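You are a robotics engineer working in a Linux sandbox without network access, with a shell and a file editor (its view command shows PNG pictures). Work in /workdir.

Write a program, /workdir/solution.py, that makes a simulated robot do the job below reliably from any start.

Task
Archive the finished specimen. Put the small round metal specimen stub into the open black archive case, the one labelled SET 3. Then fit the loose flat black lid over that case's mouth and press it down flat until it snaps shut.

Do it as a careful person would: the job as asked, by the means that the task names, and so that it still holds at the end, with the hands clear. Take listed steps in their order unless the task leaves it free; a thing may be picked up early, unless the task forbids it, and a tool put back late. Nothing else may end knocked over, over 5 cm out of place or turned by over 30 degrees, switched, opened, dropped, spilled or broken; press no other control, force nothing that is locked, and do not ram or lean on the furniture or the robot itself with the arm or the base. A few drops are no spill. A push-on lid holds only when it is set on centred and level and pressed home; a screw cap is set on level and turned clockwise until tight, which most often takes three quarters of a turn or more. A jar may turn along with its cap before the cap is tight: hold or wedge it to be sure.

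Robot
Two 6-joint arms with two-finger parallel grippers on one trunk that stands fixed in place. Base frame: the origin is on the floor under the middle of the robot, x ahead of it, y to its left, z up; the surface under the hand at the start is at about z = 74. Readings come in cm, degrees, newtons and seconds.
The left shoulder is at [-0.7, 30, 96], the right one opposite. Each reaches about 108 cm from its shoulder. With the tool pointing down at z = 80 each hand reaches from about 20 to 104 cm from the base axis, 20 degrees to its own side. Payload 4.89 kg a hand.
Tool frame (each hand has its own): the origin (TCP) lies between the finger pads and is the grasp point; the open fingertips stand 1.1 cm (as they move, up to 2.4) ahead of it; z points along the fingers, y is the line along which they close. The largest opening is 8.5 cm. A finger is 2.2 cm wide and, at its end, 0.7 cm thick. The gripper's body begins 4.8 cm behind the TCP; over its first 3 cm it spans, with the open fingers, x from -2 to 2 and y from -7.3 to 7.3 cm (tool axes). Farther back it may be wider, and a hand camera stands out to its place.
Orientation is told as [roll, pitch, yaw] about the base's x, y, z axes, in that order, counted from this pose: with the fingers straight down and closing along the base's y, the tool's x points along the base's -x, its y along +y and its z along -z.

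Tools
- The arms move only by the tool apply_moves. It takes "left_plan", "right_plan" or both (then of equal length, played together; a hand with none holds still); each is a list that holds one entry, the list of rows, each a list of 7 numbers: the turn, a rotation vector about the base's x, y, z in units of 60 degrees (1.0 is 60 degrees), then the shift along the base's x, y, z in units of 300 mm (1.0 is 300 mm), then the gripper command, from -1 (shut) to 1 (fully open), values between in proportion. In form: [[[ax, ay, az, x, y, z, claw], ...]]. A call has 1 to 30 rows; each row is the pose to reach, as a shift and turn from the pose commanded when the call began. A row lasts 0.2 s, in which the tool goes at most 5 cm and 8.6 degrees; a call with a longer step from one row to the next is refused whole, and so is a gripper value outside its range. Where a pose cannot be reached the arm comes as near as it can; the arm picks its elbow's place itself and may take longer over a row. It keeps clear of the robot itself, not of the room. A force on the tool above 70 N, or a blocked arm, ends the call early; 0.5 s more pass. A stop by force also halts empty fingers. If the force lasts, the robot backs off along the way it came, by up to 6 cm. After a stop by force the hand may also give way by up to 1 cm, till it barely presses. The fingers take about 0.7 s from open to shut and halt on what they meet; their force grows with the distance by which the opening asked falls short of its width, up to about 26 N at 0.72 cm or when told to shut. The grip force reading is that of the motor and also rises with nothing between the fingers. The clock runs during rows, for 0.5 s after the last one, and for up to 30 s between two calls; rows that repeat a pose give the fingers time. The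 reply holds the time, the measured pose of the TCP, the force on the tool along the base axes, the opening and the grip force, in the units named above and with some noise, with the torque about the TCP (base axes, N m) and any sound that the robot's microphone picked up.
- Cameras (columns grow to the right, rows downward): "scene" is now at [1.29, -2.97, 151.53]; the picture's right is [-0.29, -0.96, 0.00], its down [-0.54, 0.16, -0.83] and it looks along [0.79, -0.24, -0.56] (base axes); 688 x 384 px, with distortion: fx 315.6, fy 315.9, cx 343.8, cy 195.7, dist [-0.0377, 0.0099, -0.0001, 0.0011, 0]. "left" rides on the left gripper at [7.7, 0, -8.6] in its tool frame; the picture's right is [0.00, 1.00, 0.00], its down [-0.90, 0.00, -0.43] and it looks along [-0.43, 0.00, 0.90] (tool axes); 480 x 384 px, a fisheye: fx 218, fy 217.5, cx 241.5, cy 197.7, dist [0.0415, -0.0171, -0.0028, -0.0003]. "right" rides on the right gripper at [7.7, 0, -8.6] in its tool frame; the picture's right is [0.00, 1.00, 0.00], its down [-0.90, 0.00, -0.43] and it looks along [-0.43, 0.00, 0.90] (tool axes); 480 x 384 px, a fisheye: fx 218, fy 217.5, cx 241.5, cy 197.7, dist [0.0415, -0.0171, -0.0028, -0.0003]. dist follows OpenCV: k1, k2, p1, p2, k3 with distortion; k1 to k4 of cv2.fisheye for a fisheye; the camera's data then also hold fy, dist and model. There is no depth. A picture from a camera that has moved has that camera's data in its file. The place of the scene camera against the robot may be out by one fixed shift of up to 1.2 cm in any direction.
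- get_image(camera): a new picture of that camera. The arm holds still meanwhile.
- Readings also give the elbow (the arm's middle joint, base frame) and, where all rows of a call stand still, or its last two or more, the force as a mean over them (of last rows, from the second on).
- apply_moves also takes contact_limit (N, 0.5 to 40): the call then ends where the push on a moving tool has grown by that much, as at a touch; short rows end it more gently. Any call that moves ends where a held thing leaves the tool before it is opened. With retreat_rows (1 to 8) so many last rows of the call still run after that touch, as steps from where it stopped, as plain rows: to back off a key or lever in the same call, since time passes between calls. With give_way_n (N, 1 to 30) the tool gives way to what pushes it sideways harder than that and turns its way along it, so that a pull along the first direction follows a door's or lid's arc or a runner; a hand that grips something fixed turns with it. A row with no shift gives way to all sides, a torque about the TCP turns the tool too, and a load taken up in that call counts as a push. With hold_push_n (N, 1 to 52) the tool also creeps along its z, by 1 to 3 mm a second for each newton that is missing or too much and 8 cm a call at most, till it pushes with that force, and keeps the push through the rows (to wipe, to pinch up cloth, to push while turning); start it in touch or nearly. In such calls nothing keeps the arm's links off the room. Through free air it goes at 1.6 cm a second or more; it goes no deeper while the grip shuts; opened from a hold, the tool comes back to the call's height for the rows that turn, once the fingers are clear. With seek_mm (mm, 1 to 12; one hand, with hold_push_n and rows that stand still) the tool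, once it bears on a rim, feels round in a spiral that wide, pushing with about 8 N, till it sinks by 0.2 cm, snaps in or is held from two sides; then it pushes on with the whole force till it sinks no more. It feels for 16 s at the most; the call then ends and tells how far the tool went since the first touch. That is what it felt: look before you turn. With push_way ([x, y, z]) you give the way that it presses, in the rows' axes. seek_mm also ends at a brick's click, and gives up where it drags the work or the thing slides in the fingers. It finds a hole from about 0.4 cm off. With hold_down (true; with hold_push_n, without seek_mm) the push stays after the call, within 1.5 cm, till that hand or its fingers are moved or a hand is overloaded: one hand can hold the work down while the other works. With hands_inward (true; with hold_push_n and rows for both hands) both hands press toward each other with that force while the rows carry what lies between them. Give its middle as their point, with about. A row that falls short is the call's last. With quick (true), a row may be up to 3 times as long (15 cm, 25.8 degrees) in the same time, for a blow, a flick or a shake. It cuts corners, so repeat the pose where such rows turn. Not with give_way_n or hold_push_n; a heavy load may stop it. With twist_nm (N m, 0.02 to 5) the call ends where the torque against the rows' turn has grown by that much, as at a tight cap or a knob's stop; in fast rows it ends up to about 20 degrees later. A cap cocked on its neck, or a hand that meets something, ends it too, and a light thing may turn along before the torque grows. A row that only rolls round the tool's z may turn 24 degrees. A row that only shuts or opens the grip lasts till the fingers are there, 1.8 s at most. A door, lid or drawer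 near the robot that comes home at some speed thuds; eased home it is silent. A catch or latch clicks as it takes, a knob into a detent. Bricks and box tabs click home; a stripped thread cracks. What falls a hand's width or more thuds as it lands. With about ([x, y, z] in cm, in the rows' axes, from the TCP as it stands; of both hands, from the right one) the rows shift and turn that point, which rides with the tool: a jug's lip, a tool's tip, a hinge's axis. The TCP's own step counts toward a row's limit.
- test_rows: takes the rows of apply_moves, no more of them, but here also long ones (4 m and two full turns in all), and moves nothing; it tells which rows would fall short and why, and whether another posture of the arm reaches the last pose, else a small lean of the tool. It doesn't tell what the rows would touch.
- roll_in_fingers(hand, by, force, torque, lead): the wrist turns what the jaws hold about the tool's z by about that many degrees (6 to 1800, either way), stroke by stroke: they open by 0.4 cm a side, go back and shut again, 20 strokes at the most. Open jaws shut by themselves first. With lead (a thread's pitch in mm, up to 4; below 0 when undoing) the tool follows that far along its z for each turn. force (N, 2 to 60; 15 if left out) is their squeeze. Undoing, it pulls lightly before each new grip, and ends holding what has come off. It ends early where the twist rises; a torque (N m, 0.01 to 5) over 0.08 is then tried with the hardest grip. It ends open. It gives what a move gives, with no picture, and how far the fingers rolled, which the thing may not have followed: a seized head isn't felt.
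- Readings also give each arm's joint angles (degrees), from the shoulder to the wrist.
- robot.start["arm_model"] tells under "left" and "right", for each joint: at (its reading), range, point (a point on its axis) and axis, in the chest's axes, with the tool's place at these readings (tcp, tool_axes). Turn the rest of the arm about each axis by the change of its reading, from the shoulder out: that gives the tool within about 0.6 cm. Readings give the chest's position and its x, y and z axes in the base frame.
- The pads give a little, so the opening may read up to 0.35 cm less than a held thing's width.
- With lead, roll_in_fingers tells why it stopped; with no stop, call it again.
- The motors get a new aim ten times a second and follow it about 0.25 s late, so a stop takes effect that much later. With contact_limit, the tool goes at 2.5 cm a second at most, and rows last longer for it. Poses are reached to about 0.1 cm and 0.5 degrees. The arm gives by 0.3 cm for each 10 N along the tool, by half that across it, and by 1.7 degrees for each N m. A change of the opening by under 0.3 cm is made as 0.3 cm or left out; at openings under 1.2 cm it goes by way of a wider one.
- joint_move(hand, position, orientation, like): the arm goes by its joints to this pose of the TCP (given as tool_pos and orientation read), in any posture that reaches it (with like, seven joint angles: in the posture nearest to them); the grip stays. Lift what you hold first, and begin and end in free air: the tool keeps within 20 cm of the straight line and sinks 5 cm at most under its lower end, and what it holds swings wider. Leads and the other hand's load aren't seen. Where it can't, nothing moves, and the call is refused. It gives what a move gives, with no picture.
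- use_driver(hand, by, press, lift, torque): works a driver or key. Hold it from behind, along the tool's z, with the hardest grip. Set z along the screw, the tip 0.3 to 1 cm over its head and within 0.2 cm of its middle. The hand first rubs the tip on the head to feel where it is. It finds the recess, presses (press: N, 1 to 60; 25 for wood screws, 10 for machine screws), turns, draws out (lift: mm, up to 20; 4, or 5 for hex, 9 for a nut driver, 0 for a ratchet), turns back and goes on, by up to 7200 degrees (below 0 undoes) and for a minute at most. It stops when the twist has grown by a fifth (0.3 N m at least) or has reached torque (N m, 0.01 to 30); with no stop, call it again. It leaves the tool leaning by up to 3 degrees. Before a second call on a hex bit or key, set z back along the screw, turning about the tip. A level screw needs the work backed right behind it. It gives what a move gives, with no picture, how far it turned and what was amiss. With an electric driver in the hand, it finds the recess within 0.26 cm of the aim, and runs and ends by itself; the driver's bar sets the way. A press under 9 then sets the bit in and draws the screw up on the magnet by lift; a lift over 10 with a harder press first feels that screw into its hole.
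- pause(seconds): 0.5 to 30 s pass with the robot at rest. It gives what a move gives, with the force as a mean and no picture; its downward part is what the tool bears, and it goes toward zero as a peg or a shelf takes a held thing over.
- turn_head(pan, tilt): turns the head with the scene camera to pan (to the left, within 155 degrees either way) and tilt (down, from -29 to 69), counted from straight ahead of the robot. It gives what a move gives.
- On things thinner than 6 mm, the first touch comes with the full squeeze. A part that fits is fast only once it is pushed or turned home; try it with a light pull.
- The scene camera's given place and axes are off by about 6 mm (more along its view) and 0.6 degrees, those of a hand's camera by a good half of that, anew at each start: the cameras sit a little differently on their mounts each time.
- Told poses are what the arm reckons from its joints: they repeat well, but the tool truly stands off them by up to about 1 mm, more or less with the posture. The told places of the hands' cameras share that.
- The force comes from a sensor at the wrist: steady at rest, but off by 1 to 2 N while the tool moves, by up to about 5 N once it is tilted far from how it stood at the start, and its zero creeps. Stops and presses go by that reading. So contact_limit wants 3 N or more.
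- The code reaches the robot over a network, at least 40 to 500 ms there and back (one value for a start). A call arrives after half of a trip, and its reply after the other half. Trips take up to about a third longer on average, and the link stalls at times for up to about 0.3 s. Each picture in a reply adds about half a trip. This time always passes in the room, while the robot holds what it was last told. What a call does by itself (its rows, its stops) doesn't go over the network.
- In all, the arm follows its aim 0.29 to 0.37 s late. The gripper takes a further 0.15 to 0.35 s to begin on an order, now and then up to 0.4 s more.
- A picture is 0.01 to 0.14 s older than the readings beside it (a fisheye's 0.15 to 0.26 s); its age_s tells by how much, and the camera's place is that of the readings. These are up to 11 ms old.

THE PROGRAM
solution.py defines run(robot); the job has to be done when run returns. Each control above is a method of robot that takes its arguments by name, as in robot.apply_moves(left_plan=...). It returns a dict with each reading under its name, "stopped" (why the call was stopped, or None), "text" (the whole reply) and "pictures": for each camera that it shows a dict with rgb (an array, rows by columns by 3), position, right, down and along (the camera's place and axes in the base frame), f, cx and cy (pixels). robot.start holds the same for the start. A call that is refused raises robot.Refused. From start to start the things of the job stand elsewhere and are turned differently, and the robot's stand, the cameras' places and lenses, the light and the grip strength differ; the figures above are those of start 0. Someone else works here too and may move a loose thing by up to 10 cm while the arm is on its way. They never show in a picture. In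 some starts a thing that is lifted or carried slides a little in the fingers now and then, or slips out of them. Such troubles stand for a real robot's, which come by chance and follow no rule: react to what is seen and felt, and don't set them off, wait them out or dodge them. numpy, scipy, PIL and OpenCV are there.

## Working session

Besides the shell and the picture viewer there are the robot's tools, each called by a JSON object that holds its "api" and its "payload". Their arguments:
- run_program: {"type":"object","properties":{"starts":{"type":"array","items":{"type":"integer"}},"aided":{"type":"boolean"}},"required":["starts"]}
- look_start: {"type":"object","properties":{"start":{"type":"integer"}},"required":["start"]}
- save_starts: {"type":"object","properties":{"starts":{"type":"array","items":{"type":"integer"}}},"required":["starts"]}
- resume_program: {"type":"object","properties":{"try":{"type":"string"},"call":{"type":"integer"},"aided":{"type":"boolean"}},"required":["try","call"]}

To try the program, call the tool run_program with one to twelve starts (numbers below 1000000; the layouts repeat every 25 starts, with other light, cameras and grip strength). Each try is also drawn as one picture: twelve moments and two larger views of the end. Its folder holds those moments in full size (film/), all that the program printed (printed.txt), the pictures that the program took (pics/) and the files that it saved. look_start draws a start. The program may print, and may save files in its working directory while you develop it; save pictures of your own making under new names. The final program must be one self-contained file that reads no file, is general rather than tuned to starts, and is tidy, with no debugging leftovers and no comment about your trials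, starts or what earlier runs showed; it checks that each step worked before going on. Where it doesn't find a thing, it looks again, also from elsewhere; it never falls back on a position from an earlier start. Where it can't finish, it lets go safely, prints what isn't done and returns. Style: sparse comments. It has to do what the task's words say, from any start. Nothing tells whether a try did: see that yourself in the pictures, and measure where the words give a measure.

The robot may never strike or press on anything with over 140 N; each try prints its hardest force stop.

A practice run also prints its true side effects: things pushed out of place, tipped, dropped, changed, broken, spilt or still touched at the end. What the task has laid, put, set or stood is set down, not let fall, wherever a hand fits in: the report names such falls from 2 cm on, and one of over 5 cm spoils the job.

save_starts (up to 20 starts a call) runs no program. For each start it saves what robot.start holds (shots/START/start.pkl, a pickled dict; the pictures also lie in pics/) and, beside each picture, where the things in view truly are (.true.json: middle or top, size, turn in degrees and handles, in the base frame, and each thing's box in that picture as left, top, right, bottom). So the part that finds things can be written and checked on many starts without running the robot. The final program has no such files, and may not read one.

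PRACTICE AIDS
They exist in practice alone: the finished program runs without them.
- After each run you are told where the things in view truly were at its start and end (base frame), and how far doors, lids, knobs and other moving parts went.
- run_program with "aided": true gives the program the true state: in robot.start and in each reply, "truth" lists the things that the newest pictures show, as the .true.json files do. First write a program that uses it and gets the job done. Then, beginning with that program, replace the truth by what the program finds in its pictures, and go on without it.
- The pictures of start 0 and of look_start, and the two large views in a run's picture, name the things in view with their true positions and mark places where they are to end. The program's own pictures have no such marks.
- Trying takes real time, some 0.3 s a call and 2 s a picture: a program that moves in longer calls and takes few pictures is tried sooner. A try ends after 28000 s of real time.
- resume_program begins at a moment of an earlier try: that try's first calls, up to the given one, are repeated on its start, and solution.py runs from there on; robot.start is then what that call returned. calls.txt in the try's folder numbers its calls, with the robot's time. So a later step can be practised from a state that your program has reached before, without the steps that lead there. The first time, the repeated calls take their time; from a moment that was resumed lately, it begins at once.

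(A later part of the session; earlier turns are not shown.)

```bash
cd /workdir/dev; cat p3_job.py
```

```text
STUB_OPENING = 5.2
STUB_LEVEL = TABLE + STUB_HEIGHT / 2
LID_LEVELS = (TABLE + STAND_HEIGHT + LID_THICK, TABLE + LID_THICK)
LID_BITE = 0.48
GRIP_WIDTHS = {"stub": (1.5, 3.3), "lid": (6.75, 7.5)}
SIDE_VIEWS = ((2, 13, 4), (2, -13, 4), (2, 15, 8), (-2, 12, 4), (-2, -16, 12), (2, 18, 13), (-8, 16, 10))
OVERHANGS = ((-4, 0, 2.5), (-4, 0, 5), (-7, 0, 5), (-12, 0, 5))
PARKING = {"left": (12, 72, 114), "right": (12, 6, 116)}
OTHER = {"left": "right", "right": "left"}
VIEWPOINTS = (("left", 26, 58, 113), ("left", 10, 56, 104), ("left", 22, 84, 110),
              ("right", 5, 40, 104), ("right", 12, 22, 110), ("right", 14, 4, 112), ("right", 30, 8, 112))


class Mishap(Exception):
    """A step failed; the caller may look again and retry."""


class Arms:
    """Moves the hands round the known obstacles and takes their pictures."""

    def __init__(self, robot):
        self.robot, self.state = robot, robot.start
        self.opening = {hand: OPEN for hand in SIDE}
        self.load = {hand: None for hand in SIDE}
        self.mount = {hand: np.zeros(6) for hand in SIDE}
        self.bench = self.case = self.lid = self.held = self.perch = None

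    def pose(self, hand):
        return np.array([*self.state[hand + "_tool_pos"], *self.state[hand + "_orientation"]])

    def width(self, hand):
        return self.state[hand + "_width"]

    def view(self, camera, picture):
        if camera == "scene":
            return View(picture)
        view = View(picture, self.pose(camera), self.width(camera))
        view.correct(self.mount[camera])
        return view

    def look(self, camera):
        return self.view(camera, self.robot.get_image(camera=camera)["pictures"][camera])

    def boxes(self, *without, above=TABLE):
        boxes = {name: (self.bench, *box) for name, box in FIXTURES.items()}
        if self.case is not None:
            boxes["case"] = slab(spot_of(self.case), TABLE, RIM + LID_THICK)
        if self.lid is not None:
            boxes["lid"] = slab(spot_of(self.lid), TABLE, self.lid[2])
        return [box for name, box in boxes.items() if name not in without and box[2][2] > above + 0.3]

    def shape(self, hand):
        width = self.width(hand)
        spheres = hand_spheres(width)
        if self.load[hand] == "stub":
            return np.vstack([spheres, (0, 0, tip_reach(width) - 0.4, 1.6)])
        if self.load[hand] == "lid":
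            edges = place(self.held, lattice(np.linspace(-8.1, 8.1, 7), [-3.2, 3.2], [-0.3])) @ FINGERS_DOWN
            return np.vstack([spheres, np.column_stack([edges, np.full(len(edges), 0.5)])])
        return spheres

    def choose(self, hand, poses, costs=0.0, shape=None, need=0.8, above=TABLE):
        """The pose with the best balance of clearance and cost, or None if none is clear."""
        gaps = clearance(hand, np.array(poses), self.shape(hand) if shape is None else shape, self.boxes(above=above))
        return pick(poses, gaps, costs, need)

    def play(self, hand, poses, **options):
        start = self.pose(hand)
        turns = Rotation.from_matrix(attitude(poses) @ attitude(start).T).as_rotvec(degrees=True)
        claw = np.full(len(poses), 2 * self.opening[hand] / OPEN - 1)
        rows = np.column_stack([turns / 60, (poses[:, :3] - start[:3]) / 30, claw])
        reply = self.state = self.robot.apply_moves(**{hand + "_plan": [rows.tolist()]}, **options)
        load = self.load[hand]
        if load and reply["stopped"]:
            self.state = self.robot.pause(seconds=1.0)
        if load and not GRIP_WIDTHS[load][0] < self.width(hand) < GRIP_WIDTHS[load][1]:
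            self.load[hand] = None
            self.dropped(load, self.pose(hand))
            raise Mishap(f"the {load} slipped out of the {hand} hand")
        if "leant on" in reply["text"]:
            raise Mishap(f"the {hand} arm touched something")
        return reply

    def dropped(self, thing, pose):
        pass

    def move(self, hand, goal):
        step = 3.0 if self.load[hand] else 4.4
        for _ in range(2):
            start = self.pose(hand)
            count = int(1.6 * max(np.linalg.norm(goal[:3] - start[:3]) / step, np.abs(goal[3:] - start[3:]).sum() / 7.5)) + 2
            ease = (1 - np.cos(np.linspace(0, np.pi, count + 1)[1:, None])) / 2
            for poses in np.array_split(start + ease * (goal - start), (count + 29) // 30):
                if self.play(hand, poses)["stopped"]:
                    raise Mishap(f"the {hand} arm was stopped on its way")
            if stride(self.pose(hand), goal) < 0.6:
                return
        raise Mishap(f"the {hand} arm did not get where it was sent")

    def travel(self, hand, goal):
        if goal is None:
            raise Mishap(f"no clear pose for the {hand} hand")
        self.perch = None
        way = route(hand, self.pose(hand), goal, self.shape(hand), self.boxes(), self.bench)
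        if way is None:
            raise Mishap(f"no clear way for the {hand} hand")
        for corner in way:
            if stride(self.pose(hand), corner) > 0.4:
                self.move(hand, corner)
        self.perch = hand, goal

    def back_off(self):
        """Return to where the last planned way ended, which is in free air."""
        perch, self.perch = self.perch, None
        if perch is not None and stride(self.pose(perch[0]), perch[1]) > 0.6:
            self.move(*perch)

    def settle(self, hand, goal, tolerance):
        for _ in range(4):
            self.move(hand, goal)
            if np.linalg.norm(self.pose(hand)[:2] - goal[:2]) < tolerance:
                break

    def feel(self, hand, goal, step=0.25):
        """Go slowly to the goal and tell whether a touch ended the move first."""
        start = self.pose(hand)
        poses = between(start, goal, min(30, int(stride(start, goal) / step) + 1))
        return bool(self.play(hand, poses, contact_limit=3.5)["stopped"])

    def stay(self, hand, rows, **options):
        return self.play(hand, np.array([self.pose(hand)] * rows), **options)

    def fingers(self, hand, opening):
        if opening != self.opening[hand]:
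            self.opening[hand], self.load[hand] = opening, None
            self.stay(hand, 2)

    def grasp(self, hand, thing):
        before = self.opening[hand]
        self.fingers(hand, 0.0)
        low, high = GRIP_WIDTHS[thing]
        if not low < self.width(hand) < high:
            self.fingers(hand, before)
            raise Mishap(f"the {hand} hand missed the {thing}")
        self.load[hand] = thing

    def hover(self, hand, point, yaw=None):
        """Bring the hand to a viewpoint, or as near to it as the arm and the room allow."""
        offsets = lattice([0, -4, -8, -14], [0, -4, 4], [0, 3, 7, 14])
        poses = [pose_at(point + offset, self.bench[2] if yaw is None else yaw) for offset in offsets]
        self.travel(hand, self.choose(hand, poses, 0.2 * np.abs(offsets).sum(1)))
        return self.look(hand)

    def park(self, hand):
        self.travel(hand, pose_at(at(self.bench, *PARKING[hand]), self.bench[2]))


def pick(options, gaps, costs, need):
    merit = np.where(gaps > need, np.minimum(gaps, 3.0) - costs, -np.inf)
    return options[merit.argmax()] if np.isfinite(merit.max()) else None


class Job(Arms):
    def __init__(self, robot):
        super().__init__(robot)
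        self.stub = self.lost_at = self.lid_home = None
        self.letdowns = []
        self.stored = self.stub_in_doubt = self.shut = False

    def dropped(self, thing, pose):
        self.lost_at = backed(pose, -2)[:3]
        log("LOST", thing, local(self.bench, self.lost_at))
        if thing == "stub":
            x, y, z = local(spot_of(self.case), self.lost_at)
            outside = max(abs(x) - LENGTH / 2, abs(y) - WIDTH / 2)
            self.stub, self.stored, self.stub_in_doubt = None, outside < 0 and z < RIM, outside < 8 and z > RIM

    def locate_bench(self):
        views = [self.look(camera) for camera in ("scene", "left", "right")]
        for pan in (0, -25, 25, None):
            bench, score = find_bench(views)
            if score > 0.15:
                self.bench = bench
                return views
            if pan is not None:
                self.state = self.robot.turn_head(pan=pan, tilt=42)
                views[0] = self.look("scene")
        raise Mishap("the bench was not found")

    def survey(self):
        views = self.locate_bench()
        for hand in SIDE:
            if self.pose(hand)[2] < 119:
                self.move(hand, shifted(self.pose(hand), UP * (120 - self.pose(hand)[2])))
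        left = self.hover("left", at(self.bench, *VIEWPOINTS[0][1:]))
        right = [self.hover("right", at(self.bench, x, y, 116)) for x, y in ((12, 22), (22, 7))]
        self.bench, score = find_bench([left] + right, self.bench)
        spot = find_case(right + views[:1], self.bench)
        self.case = pose_at((*spot[:2], RIM), spot[2])
        self.lid, lid_score = find_lid(right, self.lid_spots(), LID_LEVELS)
        log("bench", self.bench, score, "case", self.case, "lid", self.lid, lid_score)
        stub, score = self.spot_stub(left)
        self.stub = stub if score > 0.3 else None
        self.calibrate(right[1])
        for view in right:
            view.correct(self.mount["right"])
        self.bench, _ = find_bench(right, self.bench)
        log("bench", self.bench)

    def lid_spots(self):
        return off_shut_cases(self.bench, bench_spots(self.bench, np.arange(0, BENCH_DEPTH), np.arange(0, 40), np.arange(-90, 90, 7.5)))

    def look_into_case(self):
        """Measure the case from straight above its mouth."""
        for height in (10, 10, 14, 7):
            yaw = wrap(self.case[5], 180)
            view = self.hover("right", at((*self.case[:2], yaw), 3, 0, RIM + height), yaw)
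            case = measure_case(view, self.bench, self.case)
            log("into", case)
            if case is None:
                spot = find_case([view, self.hover("right", at(self.bench, 20, 10, 116))], self.bench)
                self.case = pose_at((*spot[:2], RIM), spot[2])
                continue
            steady, self.case = np.linalg.norm(case[:2] - self.case[:2]) < 1.5, case
            if steady:
                return view
        raise Mishap("the open case was not found")

    def calibrate(self, far):
        """Find the right camera's mounting error from views of the rim with the wrist turned."""
        views = [self.look_into_case()]
        for side in (-90, 90):
            poses = [pose_at(at((*self.case[:2], self.case[5] + side), 5, 0, RIM + z), wrap(self.case[5] + side)) for z in (9, 13, 18)]
            pose = self.choose("right", poses, np.arange(3) * 0.3, need=1.5)
            if pose is not None and abs(pose[5]) < 135:
                self.travel("right", pose)
                views.append(self.look("right"))
        yaw = wrap(self.case[5], 180)
        views.append(self.hover("right", at((*self.case[:2], yaw), 2, 12, RIM + 7), yaw))
        case, error = fit_face(views + [far], self.case, CASE_LEEWAY, True, calibrate=True)
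        log("calibrated", len(views), case, error)
        if case is not None:
            self.case, self.mount["right"] = case, error

    def spot_stub(self, view, near=None):
        """The likeliest stub in the view, lying any way up, and its score."""
        surfaces = [(self.bench, (0, 0, 0), (BENCH_DEPTH, BENCH_SPAN, TABLE), 0), (self.bench, *FIXTURES["shut cases"])]
        surfaces += [] if self.lid is None else [slab(spot_of(self.lid), TABLE, self.lid[2])]
        best = None, 0.0
        for surface in surfaces:
            for *point, score in stub_candidates(view, surface, self.boxes(above=surface[2][2]), near):
                if score > best[1] and sum(np.linalg.norm(point - other) < 1.5 for other in self.letdowns) < 2:
                    best = np.array(point), score
        log("spot stub", *best)
        return best

    def search_stub(self):
        """Look round from where the stub was last known; None if there is no sign of it."""
        viewpoints = [(hand, at(self.bench, *point)) for hand, *point in VIEWPOINTS]
        if self.lost_at is not None:
            hand = "left" if local(self.bench, self.lost_at)[1] > 44 else "right"
            viewpoints.append((hand, np.array([*self.lost_at[:2], TABLE + 26])))
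            viewpoints.sort(key=lambda item: np.linalg.norm((item[1] - self.lost_at)[:2]))
        best = None, 0.18
        for hand, point in viewpoints:
            self.park(OTHER[hand])
            self.fingers(hand, OPEN)
            best = max(best, self.spot_stub(self.hover(hand, point)), key=lambda item: item[1])
            if best[1] > 0.3:
                break
        return best[0]

    def stub_grasp(self, hand, need):
        poses, costs = [], []
        for yaw, pitch in lattice(np.arange(-120, 121, 15), [0, -10, 10, -20, 20, -30]):
            bite = (STUB_HEIGHT / 2 - 0.3 - 1.1 * abs(np.sin(np.radians(pitch)))) / np.cos(np.radians(pitch))
            poses.append(backed(pose_at(self.stub, yaw, pitch), tip_reach(2 * STUB_RADIUS) - bite))
            costs.append(0.03 * abs(pitch) + 0.003 * abs(yaw))
        return self.choose(hand, poses, np.array(costs), hand_spheres(STUB_OPENING), need, self.stub[2] - STUB_HEIGHT / 2)

    def stub_hand(self):
        for hand, need in (("right", 1.5), ("left", 0.6), ("right", 0.3)):
            grasp = self.stub_grasp(hand, need)
            if grasp is not None:
                return hand, grasp
        raise Mishap("no hand can get at the stub")

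    def pick_stub(self):
        for _ in range(4):
            hand, grasp = self.stub_hand()
            self.park(OTHER[hand])
            self.fingers(hand, STUB_OPENING)
            self.travel(hand, backed(grasp, 6))
            seen, score = self.spot_stub(self.look(hand), self.stub)
            if score < 0.18:
                self.letdowns.append(self.stub)
                self.stub, self.lost_at = None, self.stub
                raise Mishap("the stub is not where it was seen")
            shift, self.stub = seen - self.stub, seen
            if np.linalg.norm(shift) < 0.8:
                break
        else:
            raise Mishap("the stub does not stay in one place")
        grasp = shifted(grasp, shift)
        self.move(hand, backed(grasp, 3.6))
        self.letdowns.append(self.stub)
        if self.feel(hand, grasp, 0.4):
            raise Mishap("a finger met something beside the stub")
        self.grasp(hand, "stub")
        self.letdowns, self.stub_in_doubt = [], False
        self.held, self.perch = compose(inverse(grasp), pose_at(self.stub, grasp[5])), None
        self.move(hand, shifted(grasp, 2 * UP))

    def set_down(self, hand, places, costs=0.0):
        """Lower the load at the best of these places until it touches, and let go. Gives its pose there."""
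        goal = self.choose(hand, [shifted(compose(place, inverse(self.held)), 2 * UP) for place in places], costs)
        self.travel(hand, goal)
        if not self.feel(hand, shifted(goal, -2.8 * UP), 0.15):
            raise Mishap(f"the {self.load[hand]} did not touch down")
        self.fingers(hand, min(self.width(hand) + 2, OPEN))
        self.perch, left = None, compose(self.pose(hand), self.held)
        self.move(hand, backed(self.pose(hand), 6))
        return left

    def set_stub_down(self, hand):
        """Set the stub down in front of the binder, where both hands reach it."""
        options = lattice([6.0], [42.0, 45.0, 39.0], [0, -30, -60, -90, 30])
        places = [pose_at(at(self.bench, x, y, STUB_LEVEL), yaw) for x, y, yaw in options]
        costs = 0.003 * np.abs(options[:, 2] - self.pose(hand)[5]) + 0.1 * np.abs(options[:, 1] - 42)
        self.stub = np.array([*self.set_down(hand, places, costs)[:2], STUB_LEVEL])

    def insertion(self):
        """The deepest clear pose in the case, with the fingers closing along its length."""
        tilts = [0, -4, 4, -8, 8, -12, 12]
        options = lattice([-90, 90], tilts, tilts, [0, 1.5, 3, 4.5, 6], [0, -1, 1, -2.5, 2.5])
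        poses = np.array([pose_at(at(spot_of(self.case), along, 0, RIM - 3 + rise + 0.07 * max(abs(pitch), abs(roll))),
                                  wrap(self.case[5] + side), pitch, roll) for side, pitch, roll, rise, along in options])
        poses[:, :3] += 4.4 * tool_axes(poses)[:, :, 2]
        costs = 0.06 * np.abs(options[:, 1:3]).sum(1) + 0.35 * options[:, 3] + 0.2 * np.abs(options[:, 4]) + 0.002 * np.abs(poses[:, 5])
        shape, gaps = np.vstack([hand_spheres(3.6), self.shape("right")[-1]]), []
        for back in (0, 3, 6, 10):
            stage = poses - back * np.pad(tool_axes(poses)[:, :, 2], ((0, 0), (0, 3)))
            fits = (clearance("right", stage, shape, walls(spot_of(self.case))) > 0.55) & (np.abs(poses[:, 5]) < 135)
            gaps.append(np.where(fits, clearance("right", stage, shape, self.boxes("case")), -9))
        goal = pick(poses, 2.5 * np.min(gaps, 0), costs, 0.0)
        if goal is None:
            raise Mishap("the hand cannot get into the case")
        return goal

    def case_is_steady(self, tolerance):
        case = measure_case(self.look("right"), self.bench, self.case)
        log("case check", case)
        if case is None:
            return False
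        steady = same_place(case, self.case, tolerance)
        if not steady:
            self.case = case
        return steady

    def insert_stub(self):
        goal = self.insertion()
        log("insertion", goal)
        self.travel("right", backed(goal, RIM + 7.5 - goal[2]))
        if not self.case_is_steady(0.4):
            self.look_into_case()
            raise Mishap("the case is not where it was seen")
        if self.feel("right", backed(goal, RIM + 1.5 - goal[2]), 0.5):
            raise Mishap("the hand met the rim")
        if not self.case_is_steady(0.8):
            raise Mishap("the hand is not in the case's mouth")
        self.feel("right", goal, 0.4)
        self.fingers("right", 3.6)
        self.stored = True
        self.back_off()

    def store_stub(self):
        for _ in range(3):
            if self.stored:
                return
            if not any(self.load.values()):
                if self.stub is None:
                    self.stub = self.search_stub()
                if self.stub is None and self.stub_in_doubt:
                    print("The stub slipped out over the case and lies nowhere round it: taken to be inside.")
                    self.stored = True
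                    return
                if self.stub is None:
                    raise Mishap("the stub was not found")
                self.pick_stub()
                self.stub = None
            if self.load["left"]:
                self.set_stub_down("left")
            else:
                return self.insert_stub()
        raise Mishap("the stub could not be passed to the right hand")

    def measure_lid(self, view, lid):
        spots = lattice(around(lid[0], 11, 1), around(lid[1], 11, 1), np.arange(-90, 90, 6))
        lid, _ = find_lid([view], off_shut_cases(self.bench, spots), LID_LEVELS)
        spot = sharpen([view], border_pairs(lid[2], 0.25, 0.25), spot_of(lid), 0.0)
        return fit_face([view], pose_at((*spot[:2], lid[2]), spot[2]), (1, 1, 0.5, 0, 0, 5), False)[0]

    def seat(self):
        return pose_at((*self.case[:2], RIM + LID_THICK), wrap(self.case[5], 180))

    def lid_grip(self):
        """The hand's pose in the lid's frame, leaning back if the wrist needs room over the case."""
        options = lattice([0, -4, -7, -10, -13], [0, -1, -2])
        grips = np.array([backed(pose_at((x, 0, -LID_BITE + 1.1 * np.sin(np.radians(-pitch))), 0, pitch), tip_reach(WIDTH)) for pitch, x in options])
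        gaps = clearance("right", compose(self.seat(), grips), hand_spheres(WIDTH + 0.4), self.boxes("case", "shut cases", "lid"))
        grip = pick(grips, np.minimum(gaps, 1.0), -0.04 * options[:, 0] - 0.25 * options[:, 1], -1.0)
        if grip is None:
            raise Mishap("the hand has no room over the case")
        return grip

    def search_lid(self):
        self.lid = None
        views = [self.hover("right", at(self.bench, x, y, 116)) for x, y in ((12, 22), (22, 7))]
        self.lid, score = find_lid(views, self.lid_spots(), LID_LEVELS)
        log("search lid", self.lid, score)

    def pick_lid(self):
        if self.lid is None:
            self.search_lid()
        for _ in range(4):
            yaw = wrap(self.lid[5], 180)
            lid = self.measure_lid(self.hover("right", at((*self.lid[:2], yaw), 1.5, 0, self.lid[2] + 7), yaw), self.lid)
            log("lid", lid)
            if lid is None:
                self.lid = None
                raise Mishap("the lid is not where it was seen")
            steady, self.lid = np.linalg.norm(lid[:2] - self.lid[:2]) < 1.2, lid
            if steady:
                break
        top = min(LID_LEVELS, key=lambda z: abs(z - lid[2]))
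        grip = self.lid_grip()
        grasp = compose(pose_at((*lid[:2], top), wrap(lid[5], 180)), grip)
        self.settle("right", shifted(grasp, 1.0 * UP), 0.15)
        if self.feel("right", grasp):
            raise Mishap("a finger met something beside the lid")
        self.grasp("right", "lid")
        self.held, self.lid, self.lid_home, self.perch = inverse(grip), None, compose(grasp, inverse(grip)), None
        self.move("right", shifted(grasp, 3 * UP))

    def lid_poses(self, offsets):
        """Clear poses that hold the lid level and in line with the case, at these offsets from its seat."""
        for offset in offsets:
            pose = compose(compose(self.seat(), pose_at(offset)), inverse(self.held))
            if self.choose("right", [pose], need=0.5) is not None:
                yield pose

    def watch_case(self):
        """Look past the held lid; if the case has been moved, measure it anew from two viewpoints."""
        views = []
        for pose in self.lid_poses(SIDE_VIEWS):
            self.travel("right", pose)
            view = self.look("right")
            view.held_lid = compose(view.tool, self.held)
            case = measure_case(view, self.bench, self.case)
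            log("side", case)
            if case is None:
                continue
            if same_place(case, self.case, 0.5):
                both = fit_face(views + [view], case, CASE_LEEWAY, True)[0] if views else self.case
                self.case = case if both is None else both
                return
            self.case, views = case, [view]
        raise Mishap("the case was not seen beside the lid")

    def place_lid(self):
        """Measure how the lid sits in the fingers, then set it on the rim."""
        for pose in self.lid_poses(OVERHANGS):
            self.travel("right", pose)
            held = measure_held_lid(self.look("right"), self.held)
            log("in hand", held)
            if held is not None:
                break
        else:
            raise Mishap("the lid's place in the hand was not seen")
        self.held = held
        goal = compose(self.seat(), inverse(held))
        self.move("right", shifted(goal, 2 * UP))
        self.perch = "right", shifted(goal, 2.5 * UP)
        self.settle("right", shifted(goal, 0.8 * UP), 0.07)
        if not self.feel("right", shifted(goal, -0.6 * UP), 0.1):
            raise Mishap("the lid did not meet the case")
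        log("seat", self.pose("right") - goal)

    def press_lid(self):
        for force in (22, 36, 50):
            if "snap" in str(self.stay("right", 6, hold_push_n=force, push_way=[0, 0, -1]).get("heard")):
                self.shut = True
                break
        self.stay("right", 6, hold_push_n=1.5, push_way=[0, 0, -1])
        if not self.shut:
            raise Mishap("the lid did not snap")
        self.fingers("right", WIDTH + 0.4)

    def shut_case(self):
        if self.shut:
            return
        if self.load["right"] is None:
            self.fingers("right", OPEN)
            self.look_into_case()
            self.pick_lid()
        self.watch_case()
        self.place_lid()
        self.press_lid()
        self.back_off()

    def withdraw(self):
        """Set down what is still held and take both hands out of the way."""
        for hand in SIDE:
            if self.load[hand] == "stub":
                self.set_stub_down(hand)
            elif self.load[hand] == "lid":
                self.set_down(hand, [self.lid_home])
            if self.bench is not None:
                self.park(hand)

    def attempt(self, step, tries):
        for _ in range(tries):
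            try:
                self.back_off()
                step()
                return True
            except (Mishap, self.robot.Refused) as trouble:
                log("MISHAP", trouble)
                print(f"Trouble: {trouble}.")
        return False


def run(robot):
    job = Job(robot)
    if job.attempt(job.survey, 3) and job.attempt(job.store_stub, 12):
        job.attempt(job.shut_case, 8)
    if not job.attempt(job.withdraw, 3):
        print("Not done: the hands are not back out of the way.")
    if not job.stored:
        print("Not done: the stub is not in the case.")
    print("Done: the stub is in the case and the lid has snapped shut." if job.shut else "Not done: the lid is not fitted.")
```

```bash
cd /workdir/dev; cat p1_vision.py; cat p2_model.py
```

```text
"""Put the specimen stub into the open archive case, then fit its lid and snap it shut.

Lengths are in cm and angles in degrees, in the base frame. A "spot" is (x, y, yaw) and
a "pose" is (x, y, z, roll, pitch, yaw), as the robot reads it out.
"""
import cv2
import numpy as np
from scipy.ndimage import gaussian_filter1d, map_coordinates
from scipy.optimize import least_squares
from scipy.spatial.transform import Rotation

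TABLE = 74.0
LENGTH, WIDTH, HEIGHT, WALL = 17.0, 7.2, 18.4, 0.3
RIM = TABLE + HEIGHT
LID_THICK, STAND_HEIGHT = 0.6, 3.5
STUB_RADIUS, STUB_HEIGHT = 1.25, 1.8
BENCH_DEPTH, BENCH_SPAN = 45.0, 110.0
CASE_LEEWAY = (1, 1, 0, 0, 0, 5)

OPEN = 8.5
UP = np.array([0.0, 0.0, 1.0])
FINGERS_DOWN = np.diag([-1.0, 1.0, -1.0])


def turn(vector):
    return Rotation.from_rotvec(vector, degrees=True).as_matrix()


def wrap(angle, period=360.0):
    return (angle + period / 2) % period - period / 2


def place(spots, points):
    """Points given in the frame of a spot or pose (or of many), in the base frame."""
    spots, points = np.asarray(spots, float), np.asarray(points, float)
    if spots.shape[-1] == 6:
        return spots[..., None, :3] + points @ np.swapaxes(attitude(spots), -1, -2)
    spots = spots[..., None, :]
    c, s = np.cos(np.radians(spots[..., 2])), np.sin(np.radians(spots[..., 2]))
    x = spots[..., 0] + c * points[:, 0] - s * points[:, 1]
    y = spots[..., 1] + s * points[:, 0] + c * points[:, 1]
    return np.stack([x, y, np.broadcast_to(points[:, 2], x.shape)], -1)


def at(spot, x, y, z):
    return place(spot, [[x, y, z]])[0]


def local(spot, points):
    return (np.asarray(points) - [spot[0], spot[1], 0.0]) @ turn(UP * spot[2])


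def lattice(*axes):
    return np.stack(np.meshgrid(*axes, indexing="ij"), -1).reshape(-1, len(axes))


def around(middle, reach, step):
    return middle + np.arange(-reach, reach + step / 2, step)


def tip_reach(width):
    """How far the fingertips stand ahead of the TCP at this opening."""
    return float(np.interp(width, [2.4, 3.5, 5.0, 6.5, 7.2, OPEN], [2.42, 2.35, 2.16, 1.81, 1.62, 1.14]))


def pose_at(point, yaw=0.0, pitch=0.0, roll=0.0):
    return np.array([*point, roll, pitch, yaw], float)


def spot_of(pose):
    return pose[[0, 1, 5]]


def attitude(pose):
    return Rotation.from_euler("xyz", np.asarray(pose)[..., 3:], degrees=True).as_matrix()


def compose(pose, inner):
    """A pose that is given in the frame of another, in the base frame."""
    angles = Rotation.from_matrix(attitude(pose) @ attitude(inner)).as_euler("xyz", degrees=True)
    return np.concatenate([pose[:3] + inner[..., :3] @ attitude(pose).T, angles], -1)


def inverse(pose):
    angles = Rotation.from_matrix(attitude(pose).T).as_euler("xyz", degrees=True)
    return np.concatenate([-pose[:3] @ attitude(pose), angles])


def tool_axes(pose):
    return attitude(pose) @ FINGERS_DOWN


def shifted(pose, shift):
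    return np.concatenate([pose[:3] + shift, pose[3:]])


def backed(pose, distance):
    return shifted(pose, -distance * tool_axes(pose)[:, 2])


def same_place(one, other, tolerance):
    return np.linalg.norm(one[:2] - other[:2]) < tolerance and abs(wrap(one[5] - other[5], 180)) < 5 * tolerance


class View:
    """A picture with its camera. Places outside it or behind the hand read as NaN."""

    def __init__(self, picture, tool=None, width=OPEN):
        self.lens, self.tool, self.width = picture, tool, width
        self.grey = picture["rgb"].astype(np.float32).mean(2)
        self.bright = np.percentile(self.grey, 75)
        self.held_lid = None
        self.correct(np.zeros(6))

    def correct(self, error):
        """Apply a mounting error: a shift and a turn, both in the camera's own axes."""
        axes = np.column_stack([self.lens[key] for key in ("right", "down", "along")])
        self.eye = self.lens["position"] + axes @ error[:3]
        self.axes = axes @ turn(error[3:])

    def pixels(self, points):
        x, y, z = np.moveaxis((points - self.eye) @ self.axes, -1, 0)
        lens, k = self.lens, self.lens["dist"]
        r = np.hypot(x, y) + 1e-9
        angle = np.arctan2(r, z)
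        if lens["model"] == "fisheye":
            scale = angle * np.polyval([k[3], k[2], k[1], k[0], 1], angle ** 2) / r
        else:
            r2 = np.tan(np.minimum(angle, 1.1)) ** 2
            scale = np.polyval([k[4], k[1], k[0], 1], r2) * np.sqrt(r2) / r
        return lens["f"] * x * scale + lens["cx"], lens["fy"] * y * scale + lens["cy"], angle

    def hidden(self, points):
        if self.tool is None:
            return False
        axes = tool_axes(self.tool)
        eye = (self.eye - self.tool[:3]) @ axes
        dx, dy, dz = np.moveaxis((points - self.eye) @ axes, -1, 0)
        half, tip = self.width / 2, tip_reach(self.width)
        hidden = -dx > 1.35 * dz
        for x in (-1.4, 0.0, 1.4):
            t = (x - eye[0]) / np.minimum(dx, -1e-6)
            y, z = np.abs(eye[1] + t * dy), eye[2] + t * dz
            hidden |= (z < tip + 0.6) & (y > half - 0.5) & (y < half + 1.7)
            hidden |= (z < tip - 2.2) & (y > half - 0.5 + 0.9 * np.minimum(z - tip + 3.0, 0)) & (y < 9.0)
        if self.held_lid is not None:
            eye, rays = (self.eye - self.held_lid[:3]) @ attitude(self.held_lid), (points - self.eye) @ attitude(self.held_lid)
            x, y, _ = np.moveaxis(eye - rays * eye[2] / np.minimum(rays[..., 2:], -1e-6), -1, 0)
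            hidden |= (np.abs(x) < LENGTH / 2 + 1.5) & (np.abs(y) < WIDTH / 2 + 0.5)
        return hidden

    def sample(self, points, image=None):
        u, v, angle = self.pixels(points)
        values = map_coordinates(self.grey if image is None else image, [v, u], order=1, cval=np.nan)
        return np.where((angle > 1.04) | self.hidden(points), np.nan, values)

    def shade(self):
        """Logarithmic brightness, so that differences do not depend on the exposure."""
        return np.log(cv2.GaussianBlur(self.grey, (0, 0), 0.7) + 0.06 * self.bright)


def contrast(views, pairs, spots, scale=0.4, floor=-1.0):
    """For each spot, how well the first point of every pair looks lighter than the second."""
    pairs, total = np.asarray(pairs, float), np.zeros(len(spots))
    for view in views:
        shade = view.shade()
        for i in range(0, len(spots), 2000):
            light, dark = (view.sample(place(spots[i:i + 2000], pairs[:, k]), shade) for k in (0, 1))
            total[i:i + 2000] += np.nan_to_num(np.tanh((light - dark) / scale)).clip(floor).mean(1)
    return total / len(views)


def best_spot(views, pairs, spots, scale=0.4, floor=-1.0):
    scores = contrast(views, pairs, spots, scale, floor)
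    return spots[scores.argmax()], scores.max()


def peak_spot(views, pairs, spots, scale):
    """The middle of the best-scoring spots, which is finer than their spacing."""
    scores = contrast(views, pairs, spots, scale)
    weights = np.maximum(scores - 0.9 * scores.max(), 1e-9)
    return weights @ spots / weights.sum(), scores.max()


def outline(inset, z, spacing=2.0):
    """Points round a case-sized rectangle, moved inward by inset, and the outward normals there."""
    a, b = LENGTH / 2, WIDTH / 2
    long, short = (np.linspace(1 - h, h - 1, int(round(2 * h / spacing))) for h in (a, b))
    rows = [(x, s * (b - inset), z, 0, s, 0) for s in (-1, 1) for x in long]
    rows += [(s * (a - inset), y, z, s, 0, 0) for s in (-1, 1) for y in short]
    return np.hsplit(np.array(rows, float), 2)


def bench_pairs(gap):
    """Light and dark points either side of the bench's edges and of the two shut cases."""
    top = RIM + LID_THICK
    pairs = [((gap, y, TABLE), (0, y, TABLE - gap)) for y in np.arange(3, 75, 6)]
    pairs += [((BENCH_DEPTH - gap, y, TABLE), (BENCH_DEPTH + gap, y, TABLE)) for y in np.arange(45, 90, 5)]
    pairs += [((x, gap, TABLE), (x, -gap, TABLE)) for x in np.arange(2, 44, 4)]
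    pairs += [((x, 29.6 + gap, top), (x, 29.6 - gap, top)) for x in np.arange(24, 40, 3)]
    pairs += [((22.5, 14.2 - gap, z), (22.5, 14.2 + gap, z)) for z in (76, 79, 82)]
    pairs += [((22.5, 29.6 + gap, z), (22.5, 29.6 - gap, z)) for z in (76, 79, 82, 85, 92)]
    for y in (16.0, 17.8, 19.6, 24.2, 26.0, 27.8):
        pairs += [((39.5 + gap, y, top), (39.5 - gap, y, top)), ((22.5, y, 89.3), (22.5, y, 86.2)),
                  ((22.5, y, 89.3), (22.5, y, 92.0))]
    return pairs


def find_bench(views, near=None):
    """The spot of the bench's front right corner and how clearly it is seen."""
    if near is None:
        near, _ = best_spot(views, bench_pairs(1.3), lattice(around(50, 24, 1.5), around(-30, 30, 1.5), around(0, 9, 3)))
    fine = lattice(around(near[0], 2.4, 0.3), around(near[1], 2.4, 0.3), around(near[2], 2.5, 0.5))
    return peak_spot(views, bench_pairs(0.6), fine, 0.6)


def border_pairs(z, inside, outside):
    inner, normal = outline(inside, z)
    return np.stack([inner + normal * (inside + outside), inner], 1)


def bench_spots(bench, xs, ys, yaws):
    grid = lattice(xs, ys, yaws)
    return np.column_stack([place(bench, grid)[:, :2], grid[:, 2] + bench[2]])


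def off_shut_cases(bench, spots):
    x, y, _ = local(bench, spots).T
    return spots[(x < 19) | (y < 11.5) | (y > 43)]


def sharpen(views, pairs, spot, floor=-1.0):
    spots = lattice(around(spot[0], 1.5, 0.25), around(spot[1], 1.5, 0.25), around(spot[2], 9, 1.5))
    return best_spot(views, pairs, spots, floor=floor)[0]


def find_case(views, bench):
    """The spot of a case-sized mouth that is nearly black, and darker than what lies round it."""
    spots = off_shut_cases(bench, bench_spots(bench, np.arange(0, BENCH_DEPTH), np.arange(-2, 32), np.arange(-90, 90, 7.5)))
    inside = place(spots, lattice([-6, -2, 2, 6], [-1.5, 1.5], [RIM]))
    scores = contrast(views, border_pairs(RIM, WALL + 0.7, 0.7), spots, 0.6)
    for view in views:
        darker = np.log(0.26 * view.bright) - view.sample(inside, view.shade())
        scores += 0.5 * np.nan_to_num(np.tanh(darker / 0.4)).mean(1) / len(views)
    return spots[scores.argmax()]


def trace(view, face, open_top):
    """Rays, in the camera's axes, to the edge of a lid's top face or the inner edge of a case's rim."""
    points, normals = outline(WALL * open_top, 0, 1.3)
    if not open_top:
        # Where the camera sees the lid's side, the outline is that side's lower edge.
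        points[:, 2] -= LID_THICK * ((((view.eye - face[:3]) @ attitude(face) - points) * normals).sum(1) > 0)
    offsets, along = around(0, 0.64, 0.04), np.linspace(-0.55, 0.55, 9)
    strips = (points[:, None, None] + normals[:, None, None] * offsets[:, None, None]
              + np.cross(UP, normals)[:, None, None] * along[:, None])
    profiles = view.sample(face[:3] + strips @ attitude(face).T).mean(2)
    seen = np.isfinite(profiles).all(1)
    points, normals, profiles = points[seen], normals[seen], profiles[seen]
    if open_top and seen.any():
        # Capping at the rim's own brightness hides the stronger outer edge.
        profiles = np.minimum(profiles, np.median(profiles[:, np.searchsorted(offsets, WALL / 2)]))
    slope = gaussian_filter1d(profiles, 1.3, axis=1, order=1, mode="nearest")
    peaks = slope.max(1, keepdims=True)
    weights = np.maximum(slope - 0.6 * peaks, 1e-9) * (np.abs(offsets - offsets[slope.argmax(1), None]) < 0.17)
    found = points + normals * (weights @ offsets / weights.sum(1))[:, None]
    rays = (face[:3] + found @ attitude(face).T - view.eye) @ view.axes
    clear = peaks[:, 0] > (0.006 if open_top else 0.025) * view.bright
    return rays[clear], points[clear], normals[clear], seen.sum() if open_top else clear.sum()


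def edge_errors(view, face, rays, points, normals):
    eye, rays = (view.eye - face[:3]) @ attitude(face), rays @ view.axes.T @ attitude(face)
    return ((eye - rays * (eye[2] - points[:, 2:]) / rays[:, 2:] - points) * normals).sum(1)


def fit_face(views, face, leeway, open_top, calibrate=False):
    """Fit a rim or lid top to its edges. Gives its pose, or None, and the camera's error if asked for."""
    guess, leeway = face, np.maximum(leeway, 1e-4)
    scale = np.concatenate([leeway, [0.3] * 3 + [0.35] * 3 if calibrate else []])
    unknown = np.zeros(len(scale))

    def errors(unknown):
        values = unknown * scale
        for view in views if calibrate else []:
            view.correct(values[6:])
        return [edge_errors(view, compose(guess, values[:6]), *edges[:3]) for view, edges in zip(views, traces)]

    for _ in range(4):
        traces = [trace(view, face, open_top) for view in views]
        unknown = least_squares(lambda u: np.concatenate(errors(u) + [0.02 * u]), unknown, loss="cauchy", f_scale=0.06).x
        face = compose(guess, unknown[:6] * leeway)
    good = np.abs(np.concatenate(errors(unknown))) < 0.13
    sides = np.abs(np.concatenate([edges[2] for edges in traces])[good]).sum(0)
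    sound = good.sum() >= 0.6 * sum(edges[3] for edges in traces) and sides[0] >= 3 and sides[1] >= (8 if open_top else 5)
    return (face if sound else None), (unknown * scale)[6:]


def measure_case(view, bench, expected):
    """The pose of the open case's rim, where it is expected or else anywhere on the bench, or None."""
    for search in (lambda: spot_of(expected), lambda: find_case([view], bench)):
        spot = sharpen([view], border_pairs(RIM, WALL + 0.2, -WALL / 2), search())
        case, _ = fit_face([view], pose_at((*spot[:2], RIM), spot[2]), CASE_LEEWAY, True)
        if case is not None:
            return case
    return None


def find_lid(views, spots, heights):
    """The pose of the best lid-sized dark top among these spots and heights, and its score."""
    found = [(*best_spot(views, border_pairs(z, 0.8, 0.8), spots, 0.6, 0.0), z) for z in heights]
    spot, score, z = max(found, key=lambda item: item[1])
    return pose_at((*spot[:2], z), spot[2]), score


def measure_held_lid(view, guess):
    """The pose of the gripped lid's top face in the hand's frame, or None."""
    slides = lattice(around(0, 8, 0.25), [0], around(0, 0.3, 0.3), [0], around(0, 18, 2), [0])
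    faces = compose(compose(view.tool, guess), slides)
    scores = contrast([view], border_pairs(0, 0.25, 0.25), faces) - 0.002 * np.abs(slides).sum(1)
    face, _ = fit_face([view], faces[scores.argmax()], (1, 0.1, 0.3, 0.3, 3, 0.5), False)
    return None if face is None else compose(inverse(view.tool), face)


def box_distance(points, box):
    spot, low, high, margin = box
    points = local(spot, points)
    return np.linalg.norm(np.maximum(np.maximum(np.subtract(low, points), points - high), 0), axis=-1) - margin


def screened(eye, points, box):
    """Whether the box, a little enlarged, stands between the eye and each point."""
    spot, low, high, margin = box
    eye = local(spot, eye)
    rays = local(spot, points) - eye + 1e-9
    enter, leave = (np.subtract(low, margin + 0.4) - eye) / rays, (np.add(high, margin + 0.4) - eye) / rays
    first, last = np.minimum(enter, leave).max(-1), np.maximum(enter, leave).min(-1)
    return (first < last) & (first < 1) & (last > 0)


def outline_scores(plan):
    """How well a closed, stub-sized outline of any shade shows round each millimetre cell of a plan view."""
    dx, dy = np.gradient(cv2.GaussianBlur(plan, (5, 5), 1.3), 0.1)
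    # Squaring the gradient makes light-to-dark and dark-to-light edges count alike.
    edges = np.nan_to_num((dx + 1j * dy) ** 2) / (np.nan_to_num(dx ** 2 + dy ** 2) + 0.01)
    cells, scores = np.add.outer(around(0, 2, 0.1), 1j * around(0, 2, 0.1)), 0.0
    # On end the stub looks round, on its side nearly square.
    for corners, heading in ((0, 0), (0.11, 0), (0.11, 30), (0.11, 60)):
        gap = np.abs(cells) - STUB_RADIUS - corners * (1 + np.cos(4 * (np.angle(cells) - np.radians(heading))))
        normals, sectors = np.arctan2(*np.gradient(gap)[::-1]), []
        for way in np.exp(1j * np.radians(np.arange(0, 360, 60))):
            weights = np.exp(-(gap / 0.3) ** 2 - (1.5 * np.angle(cells / way)) ** 2)
            kernel = weights / weights.sum() * np.exp(2j * normals)
            sectors.append(cv2.filter2D(edges.real, -1, kernel.real) + cv2.filter2D(edges.imag, -1, kernel.imag))
        scores = np.maximum(scores, np.mean(sectors, 0) - 0.6 * np.std(sectors, 0))
    return scores


def stub_candidates(view, surface, screens, near=None):
    """Rows of (x, y, z, score) for what may be the stub on top of the surface box, perhaps only near a point."""
    spot, low, high, _ = surface
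    low, high = np.add(low, [0.4, 0.4, 0]), np.subtract(high, [0.4, 0.4, 0])
    middle, reach = (low, BENCH_SPAN) if near is None else (local(spot, near), 12)
    xs, ys = (np.arange(max(low[k], middle[k] - reach) - 2, min(high[k], middle[k] + reach) + 2, 0.1) for k in (0, 1))
    if min(len(xs), len(ys)) < 42:
        return []
    points = place(spot, lattice(xs, ys, [high[2] + 1.3])).reshape(len(xs), len(ys), 3)
    plan = view.sample(points, np.log(view.grey + 0.06 * view.bright))
    behind = view.eye + (points - view.eye) * (high[2] - view.eye[2]) / (points[..., 2:] - view.eye[2])
    plan[box_distance(behind, (spot, low, high, 0)) > 0.01] = np.nan
    for box in screens:
        plan[screened(view.eye, behind, box)] = np.nan
    scores = outline_scores(plan)
    peaks = (scores == cv2.dilate(scores, np.ones((25, 25)))) & (scores > 0.1)
    found = []
    for i, j in np.argwhere(peaks[20:-20, 20:-20]) + 20:
        patch = np.s_[i - 9:i + 10, j - 9:j + 10]
        weights = np.maximum(scores[patch] - 0.4 * scores[i, j], 0)
        found.append((*np.tensordot(weights / weights.sum(), points[patch], 2)[:2], high[2] + STUB_HEIGHT / 2, scores[i, j]))
    return found


# Fixtures, measured from the bench's front right corner: (low corner, high corner, margin).
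FIXTURES = {
    "binder": ((12.5, 33.0, TABLE), (37.5, 40.0, TABLE + 29), 0),
    "shut cases": ((22.5, 14.2, TABLE), (39.5, 29.6, RIM + LID_THICK), 0),
    "stand": ((5.5, 19.0, TABLE), (14.5, 25.0, TABLE + STAND_HEIGHT), 0),
    "duct": ((44.0, -50, 87), (60, 200, 98.5), 0),
    "wall": ((48.5, -200, 0), (60, 200, 250), 0),
    "coater": ((-14, -50, 60), (36, -12.5, 92), 0),
    "chamber": ((18.8, -27.5, 92), (18.8, -27.5, 114), 11.3),
    "chamber handle": ((4.5, -32, 113), (23, -23, 120), 0),
    "post": ((21, -18, 92), (25.5, -14, 110.3), 0),
    "cable foot": ((27.8, -14, 93), (29, -9, 102), 0.5),
    "cable": ((27.2, -14, 102), (29, -6.1, 112), 0.5),
    "cable arch": ((28.3, -25, 112), (29, -9, 117), 0.5),
}

SIDE = {"left": 1.0, "right": -1.0}
SHOULDER = np.array([6.0, 42.0, 96.0])
UPPER_ARM, FOREARM, WRIST_ACROSS, WRIST_AHEAD, WRIST_BACK = 42.5, 39.2, 12.7, 10.0, 24.2


def hand_spheres(width):
    """The gripper, its camera and the last link as rows of (x, y, z, radius) in the tool frame."""
    half, tip = width / 2, tip_reach(width)
    finger = [(x, half + 0.35, tip - z, 0.4) for x in (-0.7, 0.7) for z in (0.4, 1.5, 2.6)]
    finger += [(0, half + 1.0, tip - 4.2, 1.4), (0, 4.5 + 0.21 * half, -5.3, 1.9), (0, 4.5 + 0.21 * half, -7.0, 1.9)]
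    rows = finger + [(x, -y, z, r) for x, y, z, r in finger]
    rows += [(8.3, 0, -9.8, 2.4), (5.5, 0, -11.5, 1.6)] + [(0, 0, z, 4.0) for z in (-11.5, -15, -19, -23, -26)]
    return np.array(rows)


def arm_spheres(hand, poses, carried):
    """Centres and radii of spheres that cover the arm at each pose, and the reach it has to spare."""
    axes, tcp = tool_axes(poses), poses[:, :3]
    shoulder = SHOULDER * [1, SIDE[hand], 1]
    last = tcp - WRIST_BACK * axes[:, :, 2]
    dx, dy = (last - shoulder)[:, :2].T
    heading = np.arctan2(dy, dx) + SIDE[hand] * np.arcsin(np.minimum(13.3 / np.hypot(dx, dy), 1))
    ahead = np.column_stack([np.cos(heading), np.sin(heading), 0 * heading])
    left = np.cross(UP, ahead)
    link = np.cross(axes[:, :, 2], left)
    middle = last - WRIST_AHEAD * link / np.linalg.norm(link, axis=1, keepdims=True)
    first = middle + WRIST_ACROSS * SIDE[hand] * left
    out, rise = ((first - shoulder) * ahead).sum(1), first[:, 2] - shoulder[2]
    span = np.hypot(out, rise)
    lift = np.arctan2(rise, out) + np.arccos(np.minimum((UPPER_ARM ** 2 + span ** 2 - FOREARM ** 2) / (2 * UPPER_ARM * span), 1))
    elbow = shoulder + UPPER_ARM * (np.cos(lift)[:, None] * ahead + np.sin(lift)[:, None] * UP)
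    covers = ((last, middle, (0.4, 0.8)), (middle, first, (-0.15, 0.15, 0.5, 0.85, 1.16)), (first, elbow, np.arange(0.1, 0.8, 0.1)))
    links = [a + t * (b - a) for a, b, steps in covers for t in steps]
    bulge = [middle + t * (first - middle) + 4.4 * (np.cos(a) * ahead + np.sin(a) * UP)
             for t in (0.75, 1.0, 1.2) for a in np.radians([-90, -60, -30, 0, 30])]
    centres = np.concatenate([tcp[:, None] + carried[:, :3] @ axes.transpose(0, 2, 1), np.stack(links + bulge, 1)], 1)
    return centres, np.concatenate([carried[:, 3], [4.1] * len(links), [3.2] * len(bulge)]), UPPER_ARM + FOREARM - span


def clearance(hand, poses, carried, boxes):
    """The least gap between the arm and the boxes at each pose; negative where it is out of reach."""
    centres, radii, spare = arm_spheres(hand, np.atleast_2d(poses), carried)
    gaps = np.min([(box_distance(centres, box) - radii).min(1) for box in boxes], 0)
    return np.where(spare > 0.8, gaps, -5.0)


def slab(spot, low, high):
    return spot, (-LENGTH / 2, -WIDTH / 2, low), (LENGTH / 2, WIDTH / 2, high), 0


def walls(spot):
    a, b = LENGTH / 2, WIDTH / 2
    corners = [((-a, y, TABLE), (a, y + WALL, RIM)) for y in (-b, b - WALL)]
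    corners += [((x, -b, TABLE), (x + WALL, b, RIM)) for x in (-a, a - WALL)]
    return [(spot, low, high, 0) for low, high in corners]


def between(start, end, count):
    return start + np.linspace(0, 1, count + 1)[1:, None] * (end - start)


def stride(start, end):
    return np.linalg.norm(end[:3] - start[:3]) + 0.15 * np.abs(end[3:] - start[3:]).sum()


def route(hand, start, goal, carried, boxes, bench):
    """Corner poses of a short way to the goal that keeps clear of the boxes, or None."""
    level = max(start[2], goal[2])
    ways = [[goal]]
    for z in [level] + [z for z in (82, 90, 99, 104, 110, 116, 122) if z > level]:
        up, down = shifted(start, UP * (z - start[2])), shifted(goal, UP * (z - goal[2]))
        ways += [[up, down, goal], [up, np.concatenate([down[:3], up[3:]]), down, goal]]
    for point in place(bench, lattice(np.arange(3, 40, 6), np.arange(4, 72, 6), [level])):
        ways += [[np.concatenate([point, angles]), goal] for angles in (start[3:], goal[3:])]
    lengths = [sum(map(stride, [start] + way, way)) + 2 * len(way) for way in ways]
    ends = clearance(hand, np.array([start, goal]), carried, boxes)
    best, lowest = None, np.inf
    for i in np.argsort(lengths):
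        if lengths[i] >= lowest:
            break
        legs = [between(a, b, int(stride(a, b)) + 1) for a, b in zip([start] + ways[i], ways[i])]
        gaps = clearance(hand, np.concatenate(legs), carried, boxes)
        cost = lengths[i] + (np.maximum(3.0 - gaps, 0) ** 2).sum()
        if gaps.min() > min(1.0, ends.min() - 0.2) and cost < lowest:
            best, lowest = ways[i], cost
    return best
```

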